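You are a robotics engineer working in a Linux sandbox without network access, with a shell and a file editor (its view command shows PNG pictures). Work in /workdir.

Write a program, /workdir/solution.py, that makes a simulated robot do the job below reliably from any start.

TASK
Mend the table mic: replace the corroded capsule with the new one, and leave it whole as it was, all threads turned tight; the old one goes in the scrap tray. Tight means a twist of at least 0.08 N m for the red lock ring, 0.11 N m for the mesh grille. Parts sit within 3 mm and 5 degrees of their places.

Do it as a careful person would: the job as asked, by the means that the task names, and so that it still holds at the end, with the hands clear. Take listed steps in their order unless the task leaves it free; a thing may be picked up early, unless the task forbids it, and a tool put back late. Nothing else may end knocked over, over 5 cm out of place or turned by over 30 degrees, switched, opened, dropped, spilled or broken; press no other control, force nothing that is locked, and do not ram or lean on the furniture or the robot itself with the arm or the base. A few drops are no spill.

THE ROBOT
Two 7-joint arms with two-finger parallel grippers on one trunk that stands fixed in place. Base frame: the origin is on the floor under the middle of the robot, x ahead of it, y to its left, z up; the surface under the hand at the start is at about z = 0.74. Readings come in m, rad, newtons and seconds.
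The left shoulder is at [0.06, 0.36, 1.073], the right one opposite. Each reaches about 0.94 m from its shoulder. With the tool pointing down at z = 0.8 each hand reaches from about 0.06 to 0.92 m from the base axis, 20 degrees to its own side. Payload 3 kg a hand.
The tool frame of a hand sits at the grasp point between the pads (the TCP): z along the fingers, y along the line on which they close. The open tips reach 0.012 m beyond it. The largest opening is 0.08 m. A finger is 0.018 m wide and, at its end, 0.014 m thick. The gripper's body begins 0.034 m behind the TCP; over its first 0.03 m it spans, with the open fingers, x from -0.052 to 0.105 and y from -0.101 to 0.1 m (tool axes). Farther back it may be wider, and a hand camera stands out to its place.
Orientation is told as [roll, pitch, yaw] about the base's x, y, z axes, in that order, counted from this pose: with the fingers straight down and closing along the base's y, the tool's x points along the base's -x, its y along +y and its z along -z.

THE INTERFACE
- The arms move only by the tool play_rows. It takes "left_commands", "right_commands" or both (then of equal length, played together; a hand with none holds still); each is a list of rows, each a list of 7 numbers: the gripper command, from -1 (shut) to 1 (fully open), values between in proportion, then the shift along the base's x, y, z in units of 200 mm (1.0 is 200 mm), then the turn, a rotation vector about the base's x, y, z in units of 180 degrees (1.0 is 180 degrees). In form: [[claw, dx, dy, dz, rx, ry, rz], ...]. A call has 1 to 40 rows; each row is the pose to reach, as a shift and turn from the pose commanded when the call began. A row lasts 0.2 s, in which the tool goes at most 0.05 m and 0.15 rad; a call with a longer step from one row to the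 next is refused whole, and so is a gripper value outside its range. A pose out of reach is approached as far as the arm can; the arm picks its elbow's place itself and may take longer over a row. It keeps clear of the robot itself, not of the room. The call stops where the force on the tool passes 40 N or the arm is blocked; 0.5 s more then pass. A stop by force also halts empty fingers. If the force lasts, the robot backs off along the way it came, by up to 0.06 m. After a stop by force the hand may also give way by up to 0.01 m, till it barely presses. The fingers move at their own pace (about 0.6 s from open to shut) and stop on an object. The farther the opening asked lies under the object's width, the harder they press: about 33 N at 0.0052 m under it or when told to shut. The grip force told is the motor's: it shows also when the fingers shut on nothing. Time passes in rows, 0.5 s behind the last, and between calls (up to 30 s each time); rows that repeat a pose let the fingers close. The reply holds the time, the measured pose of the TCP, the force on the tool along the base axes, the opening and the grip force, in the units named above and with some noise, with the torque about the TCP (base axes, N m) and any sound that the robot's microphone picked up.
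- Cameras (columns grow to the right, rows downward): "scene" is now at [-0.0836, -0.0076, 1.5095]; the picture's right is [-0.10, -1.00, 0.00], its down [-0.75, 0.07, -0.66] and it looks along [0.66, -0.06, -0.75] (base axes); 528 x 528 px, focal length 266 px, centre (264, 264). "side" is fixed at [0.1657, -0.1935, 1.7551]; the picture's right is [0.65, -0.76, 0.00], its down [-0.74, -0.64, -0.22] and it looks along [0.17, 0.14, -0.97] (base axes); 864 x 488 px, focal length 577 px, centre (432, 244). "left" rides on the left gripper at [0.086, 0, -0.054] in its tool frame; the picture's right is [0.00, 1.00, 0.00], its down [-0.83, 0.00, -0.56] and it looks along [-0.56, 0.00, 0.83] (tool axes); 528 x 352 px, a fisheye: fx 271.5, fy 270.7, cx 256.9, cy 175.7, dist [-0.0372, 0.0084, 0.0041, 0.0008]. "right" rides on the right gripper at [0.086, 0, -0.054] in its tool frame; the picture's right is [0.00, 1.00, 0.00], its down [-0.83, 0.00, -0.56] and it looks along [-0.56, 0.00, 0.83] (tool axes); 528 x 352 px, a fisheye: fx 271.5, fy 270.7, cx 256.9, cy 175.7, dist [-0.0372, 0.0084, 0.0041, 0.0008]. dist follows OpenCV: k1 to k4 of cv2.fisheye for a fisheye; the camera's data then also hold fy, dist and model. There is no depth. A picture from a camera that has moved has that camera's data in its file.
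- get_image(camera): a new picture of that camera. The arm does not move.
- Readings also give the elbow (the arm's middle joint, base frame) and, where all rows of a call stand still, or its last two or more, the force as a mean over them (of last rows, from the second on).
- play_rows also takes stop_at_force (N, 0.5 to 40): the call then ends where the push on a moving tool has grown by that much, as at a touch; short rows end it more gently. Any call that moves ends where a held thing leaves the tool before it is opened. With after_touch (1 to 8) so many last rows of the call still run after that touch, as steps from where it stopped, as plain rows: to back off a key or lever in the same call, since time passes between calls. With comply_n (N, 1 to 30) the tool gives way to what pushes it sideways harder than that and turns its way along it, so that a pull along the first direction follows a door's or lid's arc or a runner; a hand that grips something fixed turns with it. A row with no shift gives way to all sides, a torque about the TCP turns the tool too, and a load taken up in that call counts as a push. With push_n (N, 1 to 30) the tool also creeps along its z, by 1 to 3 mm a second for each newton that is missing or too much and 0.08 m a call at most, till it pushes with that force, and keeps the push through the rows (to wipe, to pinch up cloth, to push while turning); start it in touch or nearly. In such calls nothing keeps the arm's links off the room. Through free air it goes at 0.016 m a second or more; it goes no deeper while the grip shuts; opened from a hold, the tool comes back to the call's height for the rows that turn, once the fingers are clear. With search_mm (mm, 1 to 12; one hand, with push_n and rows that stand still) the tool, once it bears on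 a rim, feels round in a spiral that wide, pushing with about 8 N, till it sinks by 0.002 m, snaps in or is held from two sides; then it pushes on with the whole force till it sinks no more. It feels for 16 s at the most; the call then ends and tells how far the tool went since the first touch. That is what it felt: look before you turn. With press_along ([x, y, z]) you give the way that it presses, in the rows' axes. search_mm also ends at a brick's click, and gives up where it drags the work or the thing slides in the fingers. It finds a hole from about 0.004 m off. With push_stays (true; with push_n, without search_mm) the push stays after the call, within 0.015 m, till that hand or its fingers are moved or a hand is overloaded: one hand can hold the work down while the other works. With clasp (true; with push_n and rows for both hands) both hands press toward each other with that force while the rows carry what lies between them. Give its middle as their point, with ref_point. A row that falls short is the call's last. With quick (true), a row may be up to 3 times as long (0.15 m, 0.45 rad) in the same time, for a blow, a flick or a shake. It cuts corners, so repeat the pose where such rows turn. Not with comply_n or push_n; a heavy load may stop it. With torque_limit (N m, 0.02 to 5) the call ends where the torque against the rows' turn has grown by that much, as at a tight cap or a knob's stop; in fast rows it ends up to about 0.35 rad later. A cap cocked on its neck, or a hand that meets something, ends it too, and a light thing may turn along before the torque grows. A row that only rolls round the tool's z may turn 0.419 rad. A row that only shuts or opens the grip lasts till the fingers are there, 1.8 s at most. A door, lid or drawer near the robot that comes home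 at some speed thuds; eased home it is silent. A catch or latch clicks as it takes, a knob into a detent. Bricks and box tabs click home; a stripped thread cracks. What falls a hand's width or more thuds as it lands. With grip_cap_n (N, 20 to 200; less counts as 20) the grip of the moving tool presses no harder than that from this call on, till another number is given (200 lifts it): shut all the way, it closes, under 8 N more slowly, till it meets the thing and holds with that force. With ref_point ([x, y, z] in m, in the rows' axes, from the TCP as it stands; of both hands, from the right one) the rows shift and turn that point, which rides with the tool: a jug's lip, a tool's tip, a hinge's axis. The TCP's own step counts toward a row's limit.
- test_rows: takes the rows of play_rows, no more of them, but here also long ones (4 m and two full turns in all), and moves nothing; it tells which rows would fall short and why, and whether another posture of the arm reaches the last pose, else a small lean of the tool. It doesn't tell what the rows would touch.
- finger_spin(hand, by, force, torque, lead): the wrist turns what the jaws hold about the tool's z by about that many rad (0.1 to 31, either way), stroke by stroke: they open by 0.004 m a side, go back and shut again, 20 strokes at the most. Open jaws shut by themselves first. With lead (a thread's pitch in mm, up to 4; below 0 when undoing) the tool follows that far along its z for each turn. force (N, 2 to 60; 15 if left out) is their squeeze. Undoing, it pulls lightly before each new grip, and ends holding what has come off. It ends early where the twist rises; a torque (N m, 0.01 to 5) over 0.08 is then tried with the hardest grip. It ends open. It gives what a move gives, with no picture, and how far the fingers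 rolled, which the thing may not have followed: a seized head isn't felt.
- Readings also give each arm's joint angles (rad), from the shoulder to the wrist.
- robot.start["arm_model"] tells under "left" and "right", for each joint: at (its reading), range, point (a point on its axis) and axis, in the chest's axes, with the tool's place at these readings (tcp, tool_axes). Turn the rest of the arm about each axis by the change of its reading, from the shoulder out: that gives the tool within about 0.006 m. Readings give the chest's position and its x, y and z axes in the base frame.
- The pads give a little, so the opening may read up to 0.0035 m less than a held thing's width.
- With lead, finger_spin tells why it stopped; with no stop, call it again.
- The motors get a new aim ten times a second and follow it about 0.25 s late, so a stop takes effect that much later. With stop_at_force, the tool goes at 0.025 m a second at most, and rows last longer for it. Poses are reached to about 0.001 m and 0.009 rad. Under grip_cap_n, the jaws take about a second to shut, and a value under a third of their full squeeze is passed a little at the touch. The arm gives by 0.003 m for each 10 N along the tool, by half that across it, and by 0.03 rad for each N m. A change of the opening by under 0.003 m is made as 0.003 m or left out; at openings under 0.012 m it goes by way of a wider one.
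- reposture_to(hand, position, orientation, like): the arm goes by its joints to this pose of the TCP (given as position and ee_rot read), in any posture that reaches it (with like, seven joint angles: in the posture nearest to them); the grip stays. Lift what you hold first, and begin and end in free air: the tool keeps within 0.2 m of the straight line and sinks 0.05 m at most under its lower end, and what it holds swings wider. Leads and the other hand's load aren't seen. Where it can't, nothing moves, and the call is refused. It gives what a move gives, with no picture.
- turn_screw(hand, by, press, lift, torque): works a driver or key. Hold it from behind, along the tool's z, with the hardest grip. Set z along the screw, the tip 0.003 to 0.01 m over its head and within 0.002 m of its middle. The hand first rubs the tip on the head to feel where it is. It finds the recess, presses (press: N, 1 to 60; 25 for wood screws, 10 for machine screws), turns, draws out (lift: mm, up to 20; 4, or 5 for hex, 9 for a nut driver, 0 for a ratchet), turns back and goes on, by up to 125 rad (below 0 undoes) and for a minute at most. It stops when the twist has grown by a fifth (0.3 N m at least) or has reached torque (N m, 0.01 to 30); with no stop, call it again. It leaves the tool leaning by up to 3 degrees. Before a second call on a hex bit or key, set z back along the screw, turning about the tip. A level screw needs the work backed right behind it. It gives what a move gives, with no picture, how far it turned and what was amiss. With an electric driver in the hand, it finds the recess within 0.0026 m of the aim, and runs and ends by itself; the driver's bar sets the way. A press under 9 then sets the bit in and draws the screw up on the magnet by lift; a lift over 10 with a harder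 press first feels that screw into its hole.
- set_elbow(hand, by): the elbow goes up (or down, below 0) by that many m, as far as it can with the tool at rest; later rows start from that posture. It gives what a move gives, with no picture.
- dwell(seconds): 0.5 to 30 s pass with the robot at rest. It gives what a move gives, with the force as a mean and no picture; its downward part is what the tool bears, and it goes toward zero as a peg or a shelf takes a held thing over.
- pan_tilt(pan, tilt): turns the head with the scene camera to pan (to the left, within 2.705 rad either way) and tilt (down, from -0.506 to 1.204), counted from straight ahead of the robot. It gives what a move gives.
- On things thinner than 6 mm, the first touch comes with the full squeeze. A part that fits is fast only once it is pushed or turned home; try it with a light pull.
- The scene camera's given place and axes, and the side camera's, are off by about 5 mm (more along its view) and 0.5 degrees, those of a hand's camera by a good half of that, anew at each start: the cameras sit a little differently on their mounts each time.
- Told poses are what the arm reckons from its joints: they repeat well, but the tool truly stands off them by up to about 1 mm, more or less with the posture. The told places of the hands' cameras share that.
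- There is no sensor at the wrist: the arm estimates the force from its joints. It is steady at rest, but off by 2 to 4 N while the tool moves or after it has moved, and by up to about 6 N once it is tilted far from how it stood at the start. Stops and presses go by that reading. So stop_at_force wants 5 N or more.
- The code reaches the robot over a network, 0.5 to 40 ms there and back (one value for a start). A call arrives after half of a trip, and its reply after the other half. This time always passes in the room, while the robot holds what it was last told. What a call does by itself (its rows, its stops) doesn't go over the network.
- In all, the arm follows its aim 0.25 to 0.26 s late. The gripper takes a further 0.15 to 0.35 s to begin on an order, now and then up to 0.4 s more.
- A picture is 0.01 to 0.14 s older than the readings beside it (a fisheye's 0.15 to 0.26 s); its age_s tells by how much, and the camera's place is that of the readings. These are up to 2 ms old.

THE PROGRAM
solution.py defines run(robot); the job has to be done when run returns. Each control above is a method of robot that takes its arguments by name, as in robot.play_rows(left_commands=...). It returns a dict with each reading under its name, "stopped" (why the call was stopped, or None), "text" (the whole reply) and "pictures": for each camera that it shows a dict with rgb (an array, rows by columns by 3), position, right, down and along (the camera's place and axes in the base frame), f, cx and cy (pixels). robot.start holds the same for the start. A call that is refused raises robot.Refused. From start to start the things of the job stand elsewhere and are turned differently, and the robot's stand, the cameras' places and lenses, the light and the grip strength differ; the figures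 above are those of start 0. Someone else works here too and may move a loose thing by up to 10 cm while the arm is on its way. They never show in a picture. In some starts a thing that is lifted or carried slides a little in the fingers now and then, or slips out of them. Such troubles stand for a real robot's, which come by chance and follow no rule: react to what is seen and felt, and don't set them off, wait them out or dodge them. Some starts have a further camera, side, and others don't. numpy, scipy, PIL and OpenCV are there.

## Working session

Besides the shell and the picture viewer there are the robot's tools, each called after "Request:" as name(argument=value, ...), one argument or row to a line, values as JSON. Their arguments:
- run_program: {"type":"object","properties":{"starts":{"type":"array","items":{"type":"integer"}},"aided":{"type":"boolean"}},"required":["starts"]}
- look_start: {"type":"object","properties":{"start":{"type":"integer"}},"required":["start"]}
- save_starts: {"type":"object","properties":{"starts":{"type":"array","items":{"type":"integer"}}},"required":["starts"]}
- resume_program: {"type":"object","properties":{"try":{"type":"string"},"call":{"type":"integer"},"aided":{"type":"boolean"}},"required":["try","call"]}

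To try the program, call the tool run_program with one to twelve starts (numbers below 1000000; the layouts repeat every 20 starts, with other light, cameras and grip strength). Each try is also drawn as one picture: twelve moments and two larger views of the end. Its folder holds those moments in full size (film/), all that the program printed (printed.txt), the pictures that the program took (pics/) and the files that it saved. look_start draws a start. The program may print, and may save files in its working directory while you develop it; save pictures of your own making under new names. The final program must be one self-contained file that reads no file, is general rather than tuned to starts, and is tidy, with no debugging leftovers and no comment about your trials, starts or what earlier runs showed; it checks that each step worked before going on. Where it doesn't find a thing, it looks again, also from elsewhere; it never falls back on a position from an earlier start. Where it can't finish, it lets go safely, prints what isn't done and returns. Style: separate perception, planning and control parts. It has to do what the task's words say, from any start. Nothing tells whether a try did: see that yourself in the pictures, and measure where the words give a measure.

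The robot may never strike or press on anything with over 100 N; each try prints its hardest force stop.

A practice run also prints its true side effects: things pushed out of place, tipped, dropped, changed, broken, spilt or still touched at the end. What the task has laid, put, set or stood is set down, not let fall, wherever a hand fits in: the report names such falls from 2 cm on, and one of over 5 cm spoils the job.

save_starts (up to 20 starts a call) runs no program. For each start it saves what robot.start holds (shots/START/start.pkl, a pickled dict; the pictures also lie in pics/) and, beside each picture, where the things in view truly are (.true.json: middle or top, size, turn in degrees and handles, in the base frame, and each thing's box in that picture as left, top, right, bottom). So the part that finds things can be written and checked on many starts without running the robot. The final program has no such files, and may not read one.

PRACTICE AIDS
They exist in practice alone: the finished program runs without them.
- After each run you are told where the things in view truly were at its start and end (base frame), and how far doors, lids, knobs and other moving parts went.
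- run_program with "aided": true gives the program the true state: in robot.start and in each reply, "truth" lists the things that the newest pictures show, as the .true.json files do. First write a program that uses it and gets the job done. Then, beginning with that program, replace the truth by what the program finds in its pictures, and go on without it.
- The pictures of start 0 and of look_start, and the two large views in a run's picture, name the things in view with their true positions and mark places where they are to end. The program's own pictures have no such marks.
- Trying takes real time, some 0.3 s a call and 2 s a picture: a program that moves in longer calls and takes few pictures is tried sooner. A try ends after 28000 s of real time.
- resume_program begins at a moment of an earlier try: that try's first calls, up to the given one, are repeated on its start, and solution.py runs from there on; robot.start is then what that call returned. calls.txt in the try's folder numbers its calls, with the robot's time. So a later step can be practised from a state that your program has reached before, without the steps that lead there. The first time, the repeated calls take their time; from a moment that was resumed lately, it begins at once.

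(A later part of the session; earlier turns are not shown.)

```bash
cd /workdir; ls; wc -l src/*; cat src/a_base.py src/b_shapes.py
```

```text
dev
pics
runs
shots
solution.py
src
start0
  114 src/a_base.py
  308 src/b_shapes.py
  177 src/c_percept.py
  232 src/c_qfind.py
   22 src/collect1.py
  145 src/d_control.py
   34 src/z_dev.py
 1032 total
"""Mend the table mic: swap its corroded capsule for the new one and close it up again."""
import itertools
from collections import namedtuple

import cv2
import numpy as np
from scipy.spatial.transform import Rotation

# ======================================================================================
# Geometry
# ======================================================================================

MM = 0.001
DEG = np.pi / 180
TURN = 2 * np.pi
UP = np.array([0.0, 0.0, 1.0])
FINGERS_DOWN = np.diag([-1.0, 1.0, -1.0])


class Setback(Exception):
    """A step did not work out; it may be tried again."""


class Slipped(Setback):
    """The held thing has left the fingers."""


def unit(v):
    return v / np.maximum(np.linalg.norm(v, axis=-1, keepdims=True), 1e-12)


def rotation(vector):
    return Rotation.from_rotvec(vector).as_matrix()


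def level(heading):
    return np.array([np.cos(heading), np.sin(heading), 0.0])


def heading_of(v):
    return np.arctan2(v[1], v[0])


def angle_between(a, b):
    return np.arctan2(np.linalg.norm(np.cross(a, b)), a @ b)


def swing(a, b):
    """The shortest rotation that takes direction a to direction b."""
    return rotation(unit(np.cross(a, b)) * angle_between(a, b))


def apart(p, q):
    """Distance in the horizontal plane."""
    return np.linalg.norm((np.asarray(p) - q)[..., :2], axis=-1)


class Pose:
    """A hand's pose: the TCP, an unwrapped yaw, and a lean in the yawed frame.

    The hand camera faces the way of the yaw; a positive pitch lifts the camera's side.
    """

    def __init__(self, position, yaw, pitch=0.0, roll=0.0):
        self.position = np.array(position, float)
        self.angles = np.array([yaw, pitch, roll], float)
        self.yaw = yaw
        self.axes = rotation(UP * yaw) @ rotation([roll, pitch, 0.0]) @ FINGERS_DOWN

    @staticmethod
    def of(position, axes, near_yaw):
        turned = axes @ FINGERS_DOWN
        _, _, z, w = Rotation.from_matrix(turned).as_quat()
        yaw = 2 * np.arctan2(z, w)
        yaw += TURN * np.round((near_yaw - yaw) / TURN)
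        roll, pitch, _ = Rotation.from_matrix(rotation(-UP * yaw) @ turned).as_rotvec()
        return Pose(position, yaw, pitch, roll)

    def shifted(self, by):
        return Pose(self.position + by, *self.angles)

    def at_height(self, z):
        return self.shifted(UP * (z - self.position[2]))

    def yawed(self, yaw):
        return Pose(self.position, yaw, *self.angles[1:])

    def toward(self, other, share):
        return Pose(self.position + share * (other.position - self.position),
                    *(self.angles + share * (other.angles - self.angles)))

    def to_base(self, points):
        return self.position + points @ self.axes.T

    def to_tool(self, points):
        return (points - self.position) @ self.axes


def between(poses, step, turn):
    """Poses that lead from the first through the others, no farther apart than a step and a turn."""
    path = []
    for start, end in zip(poses, poses[1:]):
        count = int(np.ceil(max(np.linalg.norm(end.position - start.position) / step,
                                np.linalg.norm(end.angles - start.angles) / turn, 1e-6)))
        path += [start.toward(end, (i + 1) / count) for i in range(count)]
    return path


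def carrying(held, base, yaw):
    """The pose in which a part, given in the tool frame, stands upright with its bottom at base."""
    roll, pitch, _ = Rotation.from_matrix(swing(FINGERS_DOWN @ held.axis, UP)).as_rotvec()
    return Pose(base - Pose(base, yaw, pitch, roll).axes @ held.base, yaw, pitch, roll)


# ======================================================================================
# The things and the hand
# ======================================================================================

class Shape:
    """A solid of revolution.

    Its section runs from the axis out along the bottom, up, and back to the axis. Each
    corner is (radius, height, whether it shows as an edge, colour from there on), in mm.
    """

    CELL = 0.1 * MM

    def __init__(self, *corners):
        self.section = np.array([c[:2] for c in corners]) * MM
        self.creases = [c[2] for c in corners]
        self.colours = [c[3] for c in corners]
        self.radius, self.height = self.section.max(0)
        run = np.diff(self.section, axis=0)
        self.lengths = np.linalg.norm(run, axis=1)
        self.normals = unit(run[:, ::-1] * [1, -1])
        cells = np.round(self.section / self.CELL).astype(np.int32) + [0, 1]
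        filled = cv2.fillPoly(np.zeros(cells.max(0)[::-1] + 2, np.uint8), [cells], 1)
        self.filled = cv2.erode(filled, np.ones((5, 5))) > 0
        circles = [a + (b - a) * share for a, b, length in zip(self.section, self.section[1:], self.lengths)
                   for share in np.arange(0, 1, 9 * MM / length)]
        self.cloud = np.array([r * level(angle) + UP * h for r, h in circles
                               for angle in np.arange(0, TURN, TURN / max(8, min(24, int(r / MM))))])

    def holds(self, radius, height):
        row = np.clip(np.round(height / self.CELL).astype(int) + 1, 0, self.filled.shape[0] - 1)
        return self.filled[row, np.minimum(np.round(radius / self.CELL).astype(int), self.filled.shape[1] - 1)]


def capsule_shape(colour):
    return Shape((0, 0, 0, "dark"), (6.1, 0, 1, "dark"), (6.1, 9.3, 0, colour), (11.3, 9.3, 1, colour),
                 (11.3, 12.5, 1, colour), (8.3, 12.5, 0, colour), (8.3, 35, 1, None), (0, 35, 0, None))


SHAPES = {
    "mic": Shape((0, 0, 0, None), (55, 0, 1, "dark"), (55, 7.2, 0, "dark"), (18, 13, 0, None), (21, 35, 0, None),
                 (21.7, 71.6, 0, None), (22, 84.7, 0, None), (18.4, 84.7, 0, "gold"), (18.4, 93.8, 1, "gold"),
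                 (11.5, 93.8, 0, "gold"), (11.5, 103.4, 1, "gold"), (7.3, 103.4, 1, None), (7.3, 93, 0, None),
                 (0, 93, 0, None)),
    "grille": Shape((0, 56, 0, None), (19, 56, 0, None), (19, 0, 0, None), (22, 0, 1, None), (22, 13, 0, None),
                    (21.5, 13.1, 0, "grey"), (21.5, 56.3, 0, "grey"), (22.2, 57.5, 0, "grey"), (22.2, 58.4, 0, "grey"),
                    (19, 62.6, 0, "grey"), (14, 65.8, 0, "grey"), (7, 67.9, 0, "grey"), (0, 68.5, 0, None)),
    "foam": Shape((0, 21, 0, None), (9, 21, 0, None), (9, 0, 1, "gold"), (16.5, 0, 1, "gold"),
                  (16.5, 25.6, 0, "gold"), (13.1, 30.2, 0, "gold"), (0, 30.2, 0, None)),
    "ring": Shape((8.7, 10, 0, None), (12, 10, 0, None), (12, 0, 1, "red"), (16.3, 0, 1, "red"),
                  (16.3, 13.3, 1, "red"), (8.7, 13.3, 1, None), (8.7, 10, 0, None)),
    "new capsule": capsule_shape("gold"),
    "old capsule": capsule_shape("olive"),
    "nest": Shape((7, 0, 0, None), (16.5, 0, 1, "wood"), (16.5, 10, 1, "wood"), (7, 10, 1, None), (7, 0, 0, None)),
}

Part = namedtuple("Part", [
    "colour",  # what it is looked for by
    "seat",  # the height of its bottom over the mic's foot when it is home
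    "play",  # how much higher it rests before it is screwed or pressed home
    "entry",  # the height of its bottom at which the close fit begins
    "free",  # the fingers stay above this height of it
    "width",  # where it is held
    "slope",  # of its axis when it lies on its side
])
PARTS = {
    "grille": Part("grey", 84.7 * MM, 3 * MM, 94 * MM, 36 * MM, 43 * MM, 0),
    "foam": Part("gold", 109.3 * MM, 0, 129 * MM, 8 * MM, 32.5 * MM, 0),
    "ring": Part("red", 96 * MM, 3 * MM, 119 * MM, 2 * MM, 31.5 * MM, 0),
    "old capsule": Part("olive", 94.1 * MM, 1.3 * MM, 103.4 * MM, 14.5 * MM, 16.4 * MM, -7.6 * DEG),
    "new capsule": Part("gold", 94.1 * MM, 1.3 * MM, 103.4 * MM, 14.5 * MM, 16.4 * MM, -7.6 * DEG),
}
THREADED, THREAD_TURNS, THREAD_PITCH = ("grille", "ring"), 3, 1 * MM
ASSEMBLY = ["new capsule", "ring", "foam", "grille"]


class Body:
    """A thing in its place: the middle of its bottom and the direction of its axis."""

    def __init__(self, name, base, axis=UP):
        self.name, self.shape = name, SHAPES[name]
        self.base, self.axis = np.array(base, float), unit(np.array(axis, float))

    @property
    def middle(self):
        return self.point(self.shape.height / 2)

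    @property
    def lowest(self):
        radius, height = self.shape.section.T
        return self.base[2] + (height * self.axis[2] - radius * np.hypot(*self.axis[:2])).min()

    def point(self, height):
        return self.base + self.axis * height

    def moved(self, shift, turn=(0, 0, 0)):
        axis = rotation(turn) @ self.axis
        return Body(self.name, self.middle + shift - axis * self.shape.height / 2, axis)

    def in_tool(self, pose):
        return Body(self.name, pose.to_tool(self.base), self.axis @ pose.axes)

    def in_base(self, pose):
        return Body(self.name, pose.to_base(self.base), pose.axes @ self.axis)

    def cloud(self):
        return self.base + self.shape.cloud @ swing(UP, self.axis + 1e-9).T

    def distance(self, points):
        """From the points to the cylinder that encloses this body."""
        radius, height = self.polar(points)
        half = self.shape.height / 2
        return np.hypot(np.maximum(radius - self.shape.radius, 0), np.maximum(np.abs(height - half) - half, 0))

    def polar(self, points):
        offset = points - self.base
        height = offset @ self.axis
        return np.sqrt(np.maximum((offset * offset).sum(-1) - height ** 2, 0)), height

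    def hides(self, points, eye):
        """Which of the points lie behind this body, seen from the eye."""
        rays = unit(eye - points)
        span = np.hypot(self.shape.radius, self.shape.height / 2)
        nearest = ((self.middle - points) * rays).sum(1)
        hidden = np.linalg.norm(points + rays * nearest[:, None] - self.middle, axis=1) < span
        hidden &= nearest > -span
        steps = np.maximum(nearest[hidden] - span, 1.5 * MM)[:, None] + np.arange(0, 2 * span, 1.2 * MM)
        march = points[hidden, None] + rays[hidden, None] * steps[..., None]
        hidden[hidden] = self.shape.holds(*self.polar(march)).any(1)
        return hidden

    def _frame(self, eye):
        offset = eye - self.base
        front = unit(offset - self.axis * (offset @ self.axis) + 1e-9 * np.array([1.0, 2.0, 3.0]))
        return front, np.cross(self.axis, front), offset @ front, offset @ self.axis

    def outline(self, eye, spacing):
        """Points and tangents on the creases and the silhouette, seen from the eye."""
        shape, (front, side, eye_out, eye_up) = self.shape, self._frame(eye)
        points, tangents = [], []

        def facing(segment, angle):
            (r, h), (nr, nh) = shape.section[segment], shape.normals[segment]
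            return nr * (eye_out * np.cos(angle) - r) + nh * (eye_up - h) > 0

        for i, ((r, h), (nr, nh)) in enumerate(zip(shape.section, shape.normals)):
            if i and r:
                angle = np.linspace(0, TURN, int(max(12, TURN * r / spacing)), endpoint=False)
                before, after = facing(i - 1, angle), facing(i, angle)
                angle = angle[before | after if shape.creases[i] else before != after][:, None]
                points.append(self.point(h) + r * (np.cos(angle) * front + np.sin(angle) * side))
                tangents.append(np.cos(angle) * side - np.sin(angle) * front)
            cosine = (r - nh * (eye_up - h) / nr) / eye_out if nr > 0.1 else 2
            count = int(shape.lengths[i] / spacing + 0.5)
            if abs(cosine) < 1 and count:
                run = shape.section[i + 1] - shape.section[i]
                along = shape.section[i] + run * (np.arange(count)[:, None] + 0.5) / count
                for sine in np.sqrt(1 - cosine ** 2) * np.array([1, -1]):
                    frame = np.array([cosine * front + sine * side, self.axis])
                    points.append(self.base + along @ frame)
                    tangents.append(np.tile(unit(run @ frame), (count, 1)))
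        return np.vstack(points), np.vstack(tangents)

    def skin(self, eye, spacing):
        """Points on the coloured faces that are turned to the eye, and their colours."""
        shape, (front, side, _, _) = self.shape, self._frame(eye)
        points, colours = [], []
        for i, colour in enumerate(shape.colours[:-1]):
            count = int(shape.lengths[i] / spacing + 0.7) if colour else 0
            for share in (np.arange(count) + 0.5) / max(count, 1):
                r, h = shape.section[i] + share * (shape.section[i + 1] - shape.section[i])
                angle = np.linspace(0, TURN, int(TURN * r / spacing) + 1, endpoint=False)[:, None]
                out = np.cos(angle) * front + np.sin(angle) * side
                ring = self.point(h) + r * out
                normal = shape.normals[i, 0] * out + shape.normals[i, 1] * self.axis
                points.append(ring[(unit(eye - ring) * normal).sum(1) > 0.3])
                colours += [colour] * len(points[-1])
        return np.vstack(points), np.array(colours)


class Hand:
    """A gripper in its place, as boxes in the tool frame."""

    CAMERA = np.array([86.0, 0.0, -54.0]) * MM
    GAZE = unit(np.array([-0.56, 0.0, 0.83]))
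    TIP, HALF_FINGER = 12 * MM, 9 * MM
    BODY = np.array([[(-52, -101, -66), (105, 101, -34)], [(-56, -56, -280), (56, 56, -66)]]) * MM
    CORNERS = np.array(list(itertools.product((0, 1), repeat=3)))

    def __init__(self, pose, opening):
        self.pose, self.opening = pose, opening

    def fingers(self):
        half = self.opening / 2 / MM
        boxes = [[(-9, half, -12), (9, half + 14, 12)], [(-9, half + 4, -36), (9, half + 26, -8)]]
        return np.array(boxes + [np.sort(np.array(box) * [1, -1, 1], axis=0) for box in boxes]) * MM

    def boxes(self):
        return np.concatenate([self.fingers(), self.BODY])

    def corners(self):
        """The corners of each box, in the base frame."""
        boxes = self.boxes()
        return self.pose.to_base(boxes[:, :1] + self.CORNERS * (boxes[:, 1:] - boxes[:, :1]))

    def cloud(self):
        points = []
        for low, high in self.boxes():
            ticks = [np.linspace(a, b, int((b - a) / 0.025) + 2) for a, b in zip(low, high)]
            points.append(np.stack(np.meshgrid(*ticks), -1).reshape(-1, 3))
        return self.pose.to_base(np.vstack(points))

    def distances(self, points):
        """From each box to the nearest of the points."""
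        local, boxes = self.pose.to_tool(points), self.boxes()
        gaps = np.maximum(np.maximum(boxes[:, :1] - local, local - boxes[:, 1:]), 0)
        return np.sqrt((gaps * gaps).sum(-1).min(-1))

    @staticmethod
    def extent(axes, direction):
        """How far the fingertips reach from the TCP in a direction."""
        return Hand.TIP * max(axes[:, 2] @ direction, 0) + Hand.HALF_FINGER * abs(axes[:, 0] @ direction)

    @staticmethod
    def looking_at(target, distance, yaw, pitch):
        """The pose in which the camera has the target in the middle of its picture."""
        return Pose(target - Pose(target, yaw, pitch).axes @ (Hand.CAMERA + Hand.GAZE * distance), yaw, pitch)

    def hides(self, points, eye):
        """Which of the points lie behind the fingers or the palm, seen from the eye."""
        start, end = self.pose.to_tool(points), self.pose.to_tool(eye)
        run = end - start + 1e-12
        hidden = np.zeros(len(points), bool)
        palm = np.array([(-38, -104, -130), (40, 104, -33)]) * MM
        for low, high in [*self.fingers(), palm]:
            a, b = (low - 1.5 * MM - start) / run, (high + 1.5 * MM - start) / run
            enter, leave = np.minimum(a, b).max(1), np.maximum(a, b).min(1)
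            hidden |= (enter < leave) & (leave > 0) & (enter < 1)
        return hidden


class Slab:
    """A level rectangle: its middle, the heading of its short sides, and its half sizes."""

    def __init__(self, centre, heading, half):
        self.centre, self.heading, self.half = np.array(centre, float), heading, np.array(half)
        self.axes = rotation(UP * heading)[:, :2]

    def local(self, points):
        return (points - self.centre) @ self.axes

    def margin(self, points):
        """How far inside the edge points are; negative outside."""
        return (self.half - np.abs(self.local(points))).min(-1)

    def grid(self, step, margin):
        x, y = (np.linspace(-h, h, int(2 * h / step) + 1) for h in self.half - margin)
        return self.centre + np.array(list(itertools.product(x, y))) @ self.axes.T


class Bench:
    """What is known of the table top."""

    BOARD_THICKNESS = 9 * MM
    TRAY_HALF, TRAY_RIM, TRAY_FLOOR = np.array([40, 50]) * MM, 22 * MM, 4 * MM

    def __init__(self, board):
        self.board, self.tray, self.mic = board, None, None
        self.mounted = ["old capsule", "ring", "foam", "grille"]
        self.loose = {}

    def ground(self, points, doubt=0.0):
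        """The height of what things at these points rest on; within the doubt, the higher one."""
        height = self.board.centre[2] - self.BOARD_THICKNESS * (self.board.margin(points) < -doubt)
        if self.tray:
            height = height + self.TRAY_FLOOR * (self.tray.margin(points) > -doubt)
        return height

    def before_leaflet(self, points):
        """How far points are in front of the slanted leaflet that stands behind the board."""
        height = points[..., 2] - self.board.centre[2]
        ahead = self.board.half[0] + 0.035 + 0.5 * height - self.board.local(points)[..., 0]
        return np.maximum(0.9 * ahead, height - 0.27)

    def seated(self, name, raised=0.0):
        return Body(name, self.mic + UP * (PARTS[name].seat + raised))

    def stack(self, mic=None):
        """The mic and what shows of the parts on it."""
        mic = self.mic if mic is None else mic
        names = ["grille"] if "grille" in self.mounted else self.mounted
        return [Body("mic", mic)] + [Body(name, mic + UP * PARTS[name].seat) for name in names]

    def top(self):
        """The height of the mic with what is on it."""
        return max(body.point(body.shape.height)[2] for body in self.stack())

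    def tray_cloud(self):
        points = self.tray.grid(3 * MM, 0) if self.tray else np.zeros((0, 3))
        if self.tray:
            points = points[self.tray.margin(points) < 7 * MM][::2]
            points[:, 2] = self.board.centre[2] + self.TRAY_RIM
        return points

    def bodies(self, but=None):
        return ([] if self.mic is None else self.stack()) + [b for b in self.loose.values() if b.name != but]
```

```bash
cd /workdir; cat src/c_percept.py src/c_qfind.py
```

```text
# ======================================================================================
# Perception
# ======================================================================================

def ramp(x, low, high):
    return np.clip((x - low) / (high - low), 0, 1)


def sample(image, pixels):
    """Bilinear look-up of an image at an array of pixels."""
    grid = pixels.reshape(-1, pixels.shape[-2], 2).astype(np.float32)
    values = cv2.remap(image, grid, None, cv2.INTER_LINEAR, borderMode=cv2.BORDER_REPLICATE)
    return values.reshape(pixels.shape[:-1] + image.shape[2:])


class Photo:
    """What is read from a picture's pixels alone: how well they match each colour, and edges."""

    def __init__(self, rgb):
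        rgb = rgb.astype(np.float32)
        height, width = rgb.shape[:2]
        self.size = np.array([width, height])
        rgb *= 90 / max(np.median(rgb[height // 8:-height // 3, width // 5:-width // 5]), 10)
        white = np.median(rgb[-height // 25:, width // 4:-width // 4], axis=(0, 1)) + 10
        rgb *= np.clip(white.mean() / white, 0.8, 1.25)
        self.image = cv2.GaussianBlur(rgb, (0, 0), 0.7)
        soft = cv2.GaussianBlur(rgb, (0, 0), 1.1)
        dx, dy = cv2.Sobel(soft, -1, 1, 0) / 8, cv2.Sobel(soft, -1, 0, 1) / 8
        self.tensor = np.dstack([(dx * dx).sum(2), (dx * dy).sum(2), (dy * dy).sum(2)])
        r, g, b = np.moveaxis(soft, 2, 0)
        warm, red, light = (r - b) / (r + b + 12), (r - g) / (r + g + 12), (r + g + b) / 3
        plain = ramp(warm, -0.19, -0.11) * ramp(warm, 0.2, 0.1)
        yellow = ramp(red, 0.3, 0.2)
        self.colours = {
            "blue": ramp(warm, -0.09, -0.17),
            "gold": ramp(warm, 0.22, 0.42) * yellow * ramp(light, 25, 40),
            "wood": ramp(warm, 0.05, 0.15) * ramp(warm, 0.5, 0.38) * yellow * ramp(light, 55, 80),
            "olive": ramp(warm, -0.02, 0.08) * yellow * ramp(light, 110, 75),
            "red": ramp(red, 0.08, 0.2) * ramp(g - b, 0.5 * (r - g), 0.3 * (r - g) - 1e-3),
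            "dark": ramp(warm, -0.22, -0.12) * ramp(warm, 0.3, 0.18) * ramp(light, 100, 65),
            "grey": plain * ramp(light, 35, 55),
        }

    def edge_strength(self, pixels, normals):
        """0 to 1: how clearly an edge runs across the normal at each pixel."""
        xx, xy, yy = np.moveaxis(sample(self.tensor, pixels), -1, 0)
        across = np.maximum(xx * normals[..., 0] ** 2 + 2 * xy * normals[..., 0] * normals[..., 1]
                            + yy * normals[..., 1] ** 2, 0)
        return np.sqrt(across) / (np.sqrt(across) + 6) * (across / (xx + yy + 1e-3)) ** 2

    def nearest_edges(self, pixels, normals, reach):
        """For each pixel, the offset along its normal of the best edge within reach, and a weight."""
        step = 0.25
        offsets = np.arange(-reach - 1, reach + 1.01, step)
        line = pixels[:, None] + normals[:, None] * offsets[:, None]
        along = (normals[:, ::-1] * [-1, 1])[:, None]
        profile = sum(sample(self.image, line + k * along) for k in (-1.3, 0, 1.3)) / 3
        slope = np.linalg.norm(profile[:, 4:] - profile[:, :-4], axis=2)
        offsets, inner = offsets[3:-3], slope[:, 1:-1]
        merit = inner * (inner >= slope[:, 2:]) * (inner >= slope[:, :-2]) * np.exp(-0.5 * (offsets / reach) ** 2)
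        rows, best = np.arange(len(pixels)), merit.argmax(1)
        level_ = 0.75 * inner[rows, best][:, None]
        crest = np.maximum(inner - level_, 0) * (np.abs(offsets - offsets[best][:, None]) <= 1)
        found = (crest * offsets).sum(1) / (crest.sum(1) + 1e-9)
        return found, ramp(inner[rows, best], 2, 12) * (merit[rows, best] > 0)


class View:
    """A picture with its camera's place, and the hands that may stand in the way."""

    def __init__(self, picture, hands=(), error=np.zeros(6), photo=None):
        self.picture, self.hands, self.error = picture, hands, error
        self.photo = photo or Photo(picture["rgb"])
        told = Rotation.from_matrix(np.array([picture[k] for k in ("right", "down", "along")]).T).as_matrix()
        self.eye = picture["position"] + told @ error[:3]
        self.axes = told @ rotation(error[3:])
        self.focal = np.array([picture["f"], picture.get("fy", picture["f"])])
        self.centre = np.array([picture["cx"], picture["cy"]])
        self.height_doubt = 0.5 * MM if error.any() else 5 * MM

    def corrected(self, by):
        return View(self.picture, self.hands, self.error + by, self.photo)

    def _image_radius(self, angle):
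        if self.picture.get("model") != "fisheye":
            return np.tan(np.minimum(angle, 1.5))
        return angle * np.polyval([*self.picture["dist"][::-1], 1], angle ** 2)

    def project(self, points):
        local = (points - self.eye) @ self.axes
        off_axis = np.hypot(local[..., 0], local[..., 1]) + 1e-12
        scale = self._image_radius(np.arctan2(off_axis, local[..., 2])) / off_axis
        return self.centre + self.focal * local[..., :2] * scale[..., None]

    def on_plane(self, pixels, z):
        """Where the rays of pixels meet the level plane at height z."""
        flat = (pixels - self.centre) / self.focal
        angles = np.linspace(0, 1.45, 400)
        angle = np.interp(np.linalg.norm(flat, axis=-1, keepdims=True), self._image_radius(angles), angles)
        rays = np.concatenate([unit(flat) * np.sin(angle), np.cos(angle)], -1) @ self.axes.T
        return self.eye + rays * (z - self.eye[2]) / np.minimum(rays[..., 2:], -1e-3)

    def pixel_size(self, point):
        return np.linalg.norm(point - self.eye) / self.focal[0]

    def shows(self, points, bodies=()):
        pixels = self.project(points)
        seen = ((pixels > 4) & (pixels < self.photo.size - 5)).all(-1)
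        for blocker in (*self.hands, *bodies):
            seen[seen] = ~blocker.hides(points[seen], self.eye)
        return seen

    def outline(self, body, bodies, spacing=3.0):
        """The visible outline of a body: its points, and its normals in the picture."""
        points, tangents = body.outline(self.eye, spacing * self.pixel_size(body.middle))
        seen = self.shows(points, bodies)
        points, tangents = points[seen], tangents[seen]
        along = unit(self.project(points + 1e-5 * tangents) - self.project(points))
        return points, along[:, ::-1] * [1, -1]

    def likeness(self, bodies, shifts, others=()):
        """How well the bodies, moved together by each of the shifts, explain edges and colours."""
        edges, colours = [], []
        for body in bodies:
            points, normals = self.outline(body, [*bodies, *others], 4.0)
            if len(points):
                edges.append(self.photo.edge_strength(self.project(points + shifts[:, None]), normals))
            points, names = body.skin(self.eye, max(5 * self.pixel_size(body.middle), body.shape.radius / 5))
            seen = self.shows(points, [*bodies, *others])
            for name in set(names[seen]):
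                pixels = self.project(points[seen & (names == name)] + shifts[:, None])
                colours.append(sample(self.photo.colours[name], pixels))
        if not colours or sum(e.shape[1] for e in edges) < 12:
            return np.zeros(len(shifts))
        return np.hstack(edges).mean(1) * (0.25 + 0.75 * np.hstack(colours).mean(1))


def fit(scene, sigma, reaches=(3, 2, 1.5, 1.5)):
    """Adjusts parameters, 0 +- sigma at first, till the outlines of a scene lie on its pictures' edges.

    scene(x) lists (view, bodies to fit, other bodies in the way).
    Returns x and the share of the outlines that found an edge.
    """
    sigma = np.asarray(sigma, float)
    x = np.zeros(len(sigma))
    for reach in reaches:
        marks, weights = [], []
        for i, (view, bodies, others) in enumerate(scene(x)):
            for j, body in enumerate(bodies):
                points, normals = view.outline(body, [*bodies, *others])
                if len(points):
                    pixels = view.project(points)
                    offsets, weight = view.photo.nearest_edges(pixels, normals, reach)
                    marks.append((i, j, body.axis, points - body.base, normals, (pixels * normals).sum(1) + offsets))
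                    weights.append(weight)
        if not marks:
            return x, 0.0

        def misfit(x):
            moved, gaps = scene(x), []
            for i, j, axis, points, normals, edge in marks:
                view, body = moved[i][0], moved[i][1][j]
                pixels = view.project(body.base + points @ swing(axis, body.axis).T)
                gaps.append((pixels * normals).sum(1) - edge)
            return np.concatenate(gaps)

        gaps, weights = misfit(x), np.concatenate(weights)
        slopes = np.stack([(misfit(x + d) - gaps) / 1e-6 for d in 1e-6 * np.eye(len(x))], 1)
        change = np.zeros(len(x))
        for _ in range(6):
            trust = weights / (1 + ((gaps + slopes @ change) / (0.35 * reach)) ** 2) ** 2
            change = -np.linalg.solve(slopes.T @ (slopes * trust[:, None]) + np.diag(sigma ** -2),
                                      slopes.T @ (trust * gaps) + x / sigma ** 2)
        x = x + change
    return x, np.mean((weights > 0.2) & (np.abs(gaps + slopes @ change) < 0.8))


def square(reach, step):
    """Level shifts on a square grid."""
    ticks = step * np.arange(-round(reach / step), round(reach / step) + 1)
    return np.array([(x, y, 0.0) for x in ticks for y in ticks])


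def top_view(view, colour, centre, reach, cell):
    """A colour map laid onto the level plane through centre; returns it and its cells' places."""
    ticks = np.arange(-reach, reach, cell)
    places = centre + np.stack([*np.meshgrid(ticks, ticks), np.zeros((len(ticks),) * 2)], -1)
    pixels = view.project(places)
    inside = ((pixels > 0) & (pixels < view.photo.size - 1)).all(-1)
    return sample(view.photo.colours[colour], pixels) * inside, places


def patches(mask, smallest):
    """The connected patches of a mask, largest first, as masks."""
    _, labels, stats, _ = cv2.connectedComponentsWithStats(mask.astype(np.uint8))
    areas = stats[1:, cv2.CC_STAT_AREA]
    return [labels == i + 1 for i in np.argsort(-areas)[:8] if areas[i] >= smallest]


def find_slabs(view, colour, centre, reach, cell):
    """The rectangles that coloured patches cover on a level plane, largest first."""
    share, places = top_view(view, colour, centre, reach, cell)
    mask = cv2.morphologyEx((share > 0.5).astype(np.uint8), cv2.MORPH_OPEN, np.ones((3, 3)))
    for patch in patches(mask, (0.04 / cell) ** 2):
        (x, y), size, angle = cv2.minAreaRect(places[patch][:, :2].astype(np.float32))
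        heading = angle * DEG + (size[0] > size[1]) * np.pi / 2
        if patch.sum() * cell ** 2 > 0.55 * size[0] * size[1]:
            yield Slab([x, y, centre[2]], (heading + np.pi / 2) % np.pi - np.pi / 2, np.sort(size) / 2)


def find_board(view, height):
    slabs = find_slabs(view, "blue", np.array([0.55, 0.0, height]), 0.75, 3 * MM)
    return next((slab for slab in slabs if 0.12 < slab.half[0] < 0.2 and 0.24 < slab.half[1] < 0.36), None)


def find_tray(view, bench):
    for slab in find_slabs(view, "red", bench.board.centre + UP * bench.TRAY_RIM * 0.7, 0.45, 1.5 * MM):
        surplus = slab.half - bench.TRAY_HALF
        if (surplus > -4 * MM).all() and (surplus < 10 * MM).all() and bench.board.margin(slab.centre) > -0.12:
            return Slab(slab.centre, slab.heading, bench.TRAY_HALF)
    return None


def find_mic(view, bench, others=()):
    """The middle of the mic's foot, a dark disc on the blue board, or None."""
    cell = 2.5 * MM
    dark, places = top_view(view, "dark", bench.board.centre, 0.42, cell)
    blue, _ = top_view(view, "blue", bench.board.centre, 0.42, cell)
    radius = np.hypot(*np.mgrid[-28:29, -28:29]) * cell
    disc, rim = (radius < 0.053) & (radius > 0.03), (radius > 0.058) & (radius < 0.07)
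    merit = cv2.filter2D(dark, -1, disc / disc.sum()) * cv2.filter2D(blue, -1, rim / rim.sum())
    merit *= bench.board.margin(places) > -0.02
    guesses = [places.reshape(-1, 3)[merit.argmax()]] + ([] if bench.mic is None else [bench.mic])
    rated = []
    for guess, rise in itertools.product(guesses, (0,) if view.error.any() else np.arange(-15, 16, 5) * MM):
        guess = view.on_plane(view.project(guess), guess[2] + rise)
        shifts = square(12 * MM, 1.3 * view.pixel_size(guess))
        likeness = view.likeness(bench.stack(guess), shifts, others)
        rated.append((likeness.max(), guess + shifts[likeness.argmax()]))
    likeness, guess = max(rated, key=lambda pair: pair[0])
    x, share = fit(lambda x: [(view, bench.stack(guess + x), others)], [3 * MM, 3 * MM, view.height_doubt])
    NOTE("mic", likeness, share, x)
    return guess + x if likeness > 0.2 and share > 0.45 else None


def resting_axes(name):
    """The ways in which a thing can rest on a level top."""
    if name not in PARTS:
        return [UP]
    slope = PARTS[name].lying_slope
    lying = [level(heading) * np.cos(slope) + UP * np.sin(slope) for heading in np.arange(0, TURN, 12 * DEG)]
    return [UP] + ([] if name == "grille" else [-UP]) + lying


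def coloured_spots(view, bench, name, colour):
    """Pixels in the middle of patches of a colour that no known thing accounts for."""
    mask = cv2.morphologyEx((view.photo.colours[colour] > 0.5).astype(np.uint8), cv2.MORPH_OPEN, np.ones((3, 3)))
    places = view.on_plane(np.stack([columns, rows], 1), bench.board.centre[2])
    keep = bench.board.margin(places) > (0.004 if colour == "grey" else -0.2)
    keep &= bench.before_leaflet(places) > -0.01
    if bench.tray and colour == "red":
        keep &= bench.tray.margin(view.on_plane(np.stack([columns, rows], 1), bench.tray.centre[2])) < -0.008
    keep[keep] = view.shows(places[keep], bench.bodies(but=name))
    mask[rows[~keep], columns[~keep]] = 0
    spots = []
    for patch in patches(mask, 12):
        spot = np.argwhere(patch).mean(0)[::-1]
        area = patch.sum() * view.pixel_size(view.on_plane(spot, bench.board.centre[2])) ** 2
        size = area / (2 * SHAPES[name].radius * SHAPES[name].height)
        if 0.12 < size < 5:
            spots.append((abs(np.log(size)), spot))
    return [spot for _, spot in sorted(spots, key=lambda pair: pair[0])[:3]]


def refine(view, body, others):
    """Fits a resting thing closely to the picture; returns it with its likeness and the share of edges found."""
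    lying = abs(body.axis[2]) < 0.5
    turns = np.array([UP, np.cross(UP, body.axis)]) if lying else np.zeros((2, 3))

    def moved(x):
        return body.moved(x[:3], x[3:] @ turns)

    x, share = fit(lambda x: [(view, [moved(x)], others)], [3 * MM, 3 * MM, view.height_doubt / 3, 0.15, 0.01])
    return moved(x), view.likeness([moved(x)], np.zeros((1, 3)), others)[0], share


def find_thing(view, bench, name):
    """A loose thing that rests on the board or the table, or None."""
    colour = PARTS[name].colour if name in PARTS else "wood"
    others = bench.bodies(but=name)
    guesses = [bench.loose[name]] if name in bench.loose else []
    for spot in coloured_spots(view, bench, name, colour):
        place = view.on_plane(spot, bench.board.centre[2] + 0.01)
        for axis in resting_axes(name):
            body = Body(name, place, axis)
            body = body.moved(UP * (bench.ground(place) - body.lowest))
            points, colours = body.skin(view.eye, body.shape.radius / 4)
            if (colours == colour).any():
                middle = points[colours == colour].mean(0)
                guesses.append(body.moved(view.on_plane(spot, middle[2]) - middle))
    rated = []
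    for body in guesses:
        shifts = square(0.45 * body.shape.radius, max(1.3 * view.pixel_size(body.middle), body.shape.radius / 18))
        near = [other for other in others if apart(other.middle, body.middle) < 0.2]
        likeness = view.likeness([body], shifts, near)
        rated.append((likeness.max(), body.moved(shifts[likeness.argmax()])))
    fitted = [refine(view, body, others) for _, body in sorted(rated, key=lambda pair: -pair[0])[:4]]
    if not fitted:
        return None
    body, likeness, share = max(fitted, key=lambda entry: entry[1] * entry[2])
    NOTE(name, likeness, share, [(round(float(l * s), 2), b.axis.round(1).tolist()) for b, l, s in fitted])
    return body if likeness > 0.2 and share > 0.5 else None


def height_on_mic(view, bench, name):
    """How far over its seat a part sits squarely on the mic, or None if it does not."""
    others = [body for body in bench.stack() if body.name != name]
    rises = np.arange(-2, 45, 0.5) * MM
    rated = [(view.likeness([bench.seated(name, group.mean())], np.outer(group - group.mean(), UP), others), group)
             for group in np.array_split(rises, 8)]
    likeness, rise = max((row.max(), group[row.argmax()]) for row, group in rated)
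    x, share = fit(lambda x: [(view, [bench.seated(name, rise).moved(x)], others)], [0.3 * MM, 0.3 * MM, 2 * MM])
    NOTE("on mic", name, likeness, share, (rise + x[2]) * 1000, x * 1000)
    return rise + x[2] if likeness > 0.22 and share > 0.5 else None


def mic_is_lifted(view, bench, lift, held):
    """Whether the mic's foot has come up along with the hand."""
    rises = np.arange(-1 * MM, lift + 2 * MM, 1 * MM)
    shifts = np.vstack([square(1.5 * MM, 0.75 * MM) + UP * rise for rise in rises])
    likeness = view.likeness([Body("mic", bench.mic)], shifts, [held])
    NOTE("lifted", likeness.max(), shifts[likeness.argmax()] * 1000)
    return shifts[likeness.argmax(), 2] > lift / 3


def calibrate(views, mics, bench):
    """From views of the mic, finds how a hand camera sits off its told place, and where the mic is.

    Returns None if the views do not agree.
    """
    system = np.vstack([np.hstack([np.eye(3), -view.axes]) for view in views])
    first = np.linalg.lstsq(system, np.concatenate(mics), rcond=None)[0]
    mic, error = first[:3], np.r_[first[3:], 0, 0, 0]
    wobble = [0.15 * MM if abs(view.hands[0].pose.angles[1]) < 5 * DEG else 0.4 * MM for view in views]

    def scene(x):
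        return [(view.corrected(error + x[:6] + np.r_[own, 0, 0, 0]), bench.stack(mic + x[6:9]), ())
                for view, own in zip(views, x[9:].reshape(-1, 3))]

    x, share = fit(scene, [3 * MM] * 3 + [0.3 * DEG] * 3 + [3 * MM] * 3 + list(np.repeat(wobble, 3)), (3, 2, 2, 1.5, 1.5))
    NOTE("calibration", (error + x[:6]) * 1000, mic + x[6:9], share, np.abs(x[9:]).max() * 1000)
    if share < 0.55 or np.abs(x[9:]).max() > 1.5 * MM or np.abs(system @ first - np.concatenate(mics)).max() > 5 * MM:
        return None
    return error + x[:6], mic + x[6:9]


def find_in_hand(views, pose, body, others):
    """Looks for a held part that may have slid and tipped between the pads; returns it and its likeness."""
    ticks = np.arange(-9, 9.1, 0.9) * MM
    slides = np.array([(x, 0, z) for x in ticks for z in ticks]) @ pose.axes.T
    rated = []
    for tip in np.arange(-28, 29, 4) * DEG:
        tipped = body.moved(np.zeros(3), pose.axes[:, 1] * tip)
        likeness = 1.0
        for view in views:
            shifts = (slides[:, None] + np.outer([-0.7, 0, 0.7], pose.axes[:, 1]) * MM).reshape(-1, 3)
            likeness = likeness * view.likeness([tipped], shifts, others).reshape(-1, 3).max(1) ** (1 / len(views))
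        likeness = likeness * (1 - 4 * np.linalg.norm(slides, axis=1) - 0.1 * abs(tip))
        rated.append((tipped.moved(slides[likeness.argmax()]), likeness.max()))
    return max(rated, key=lambda pair: pair[1])


def measure_mating(views, bench, pose, body):
    """Places a held part and the mic against each other, in the frame of the first view's hand.

    Returns the mic's place and the part, or None.
    """
    views = list(views)
    for i, view in enumerate(views):
        mic = find_mic(view, bench, [body])
        if mic is None:
            return None
        if i == 0:
            bench.mic = mic
        else:
            views[i] = view.corrected(np.r_[(bench.mic - mic) @ view.axes, 0, 0, 0])
    body, likeness = find_in_hand(views, pose, body, bench.stack())

    def placed(x):
        return bench.mic + x[:3], body.moved(x[3:6], np.r_[x[6:8], 0])

    def scene(x):
        mic, part = placed(x)
        stack, entries = bench.stack(mic), []
        for view, own in zip(views, x[8:].reshape(-1, 9)):
            view = view.corrected(own[:6])
            entries += [(view, stack, [part]), (view, [part.moved(view.axes @ own[6:])], stack)]
        return entries

    aside = [0.05 * MM, 0.2 * MM, 0.8 * MM]
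    sigma = [1.5 * MM] * 3 + [2 * MM] * 3 + [3 * DEG] * 2 + [0.01 * MM] * 3 + [0.1 * DEG] * 3 + aside
    sigma += ([1 * MM] * 3 + [0.2 * DEG] * 3 + aside) * (len(views) - 1)
    x, share = fit(scene, sigma, (2.5, 2, 1.5, 1.5))
    NOTE("mating", likeness, share, "mic", x[:3] * 1000, "part", x[3:8] * 1000, "aside", x[8:].reshape(-1, 9)[:, 6:].ravel() * 1000)
    DRAW(scene(x))
    return placed(x) if likeness > 0.15 and share > 0.45 else None
```

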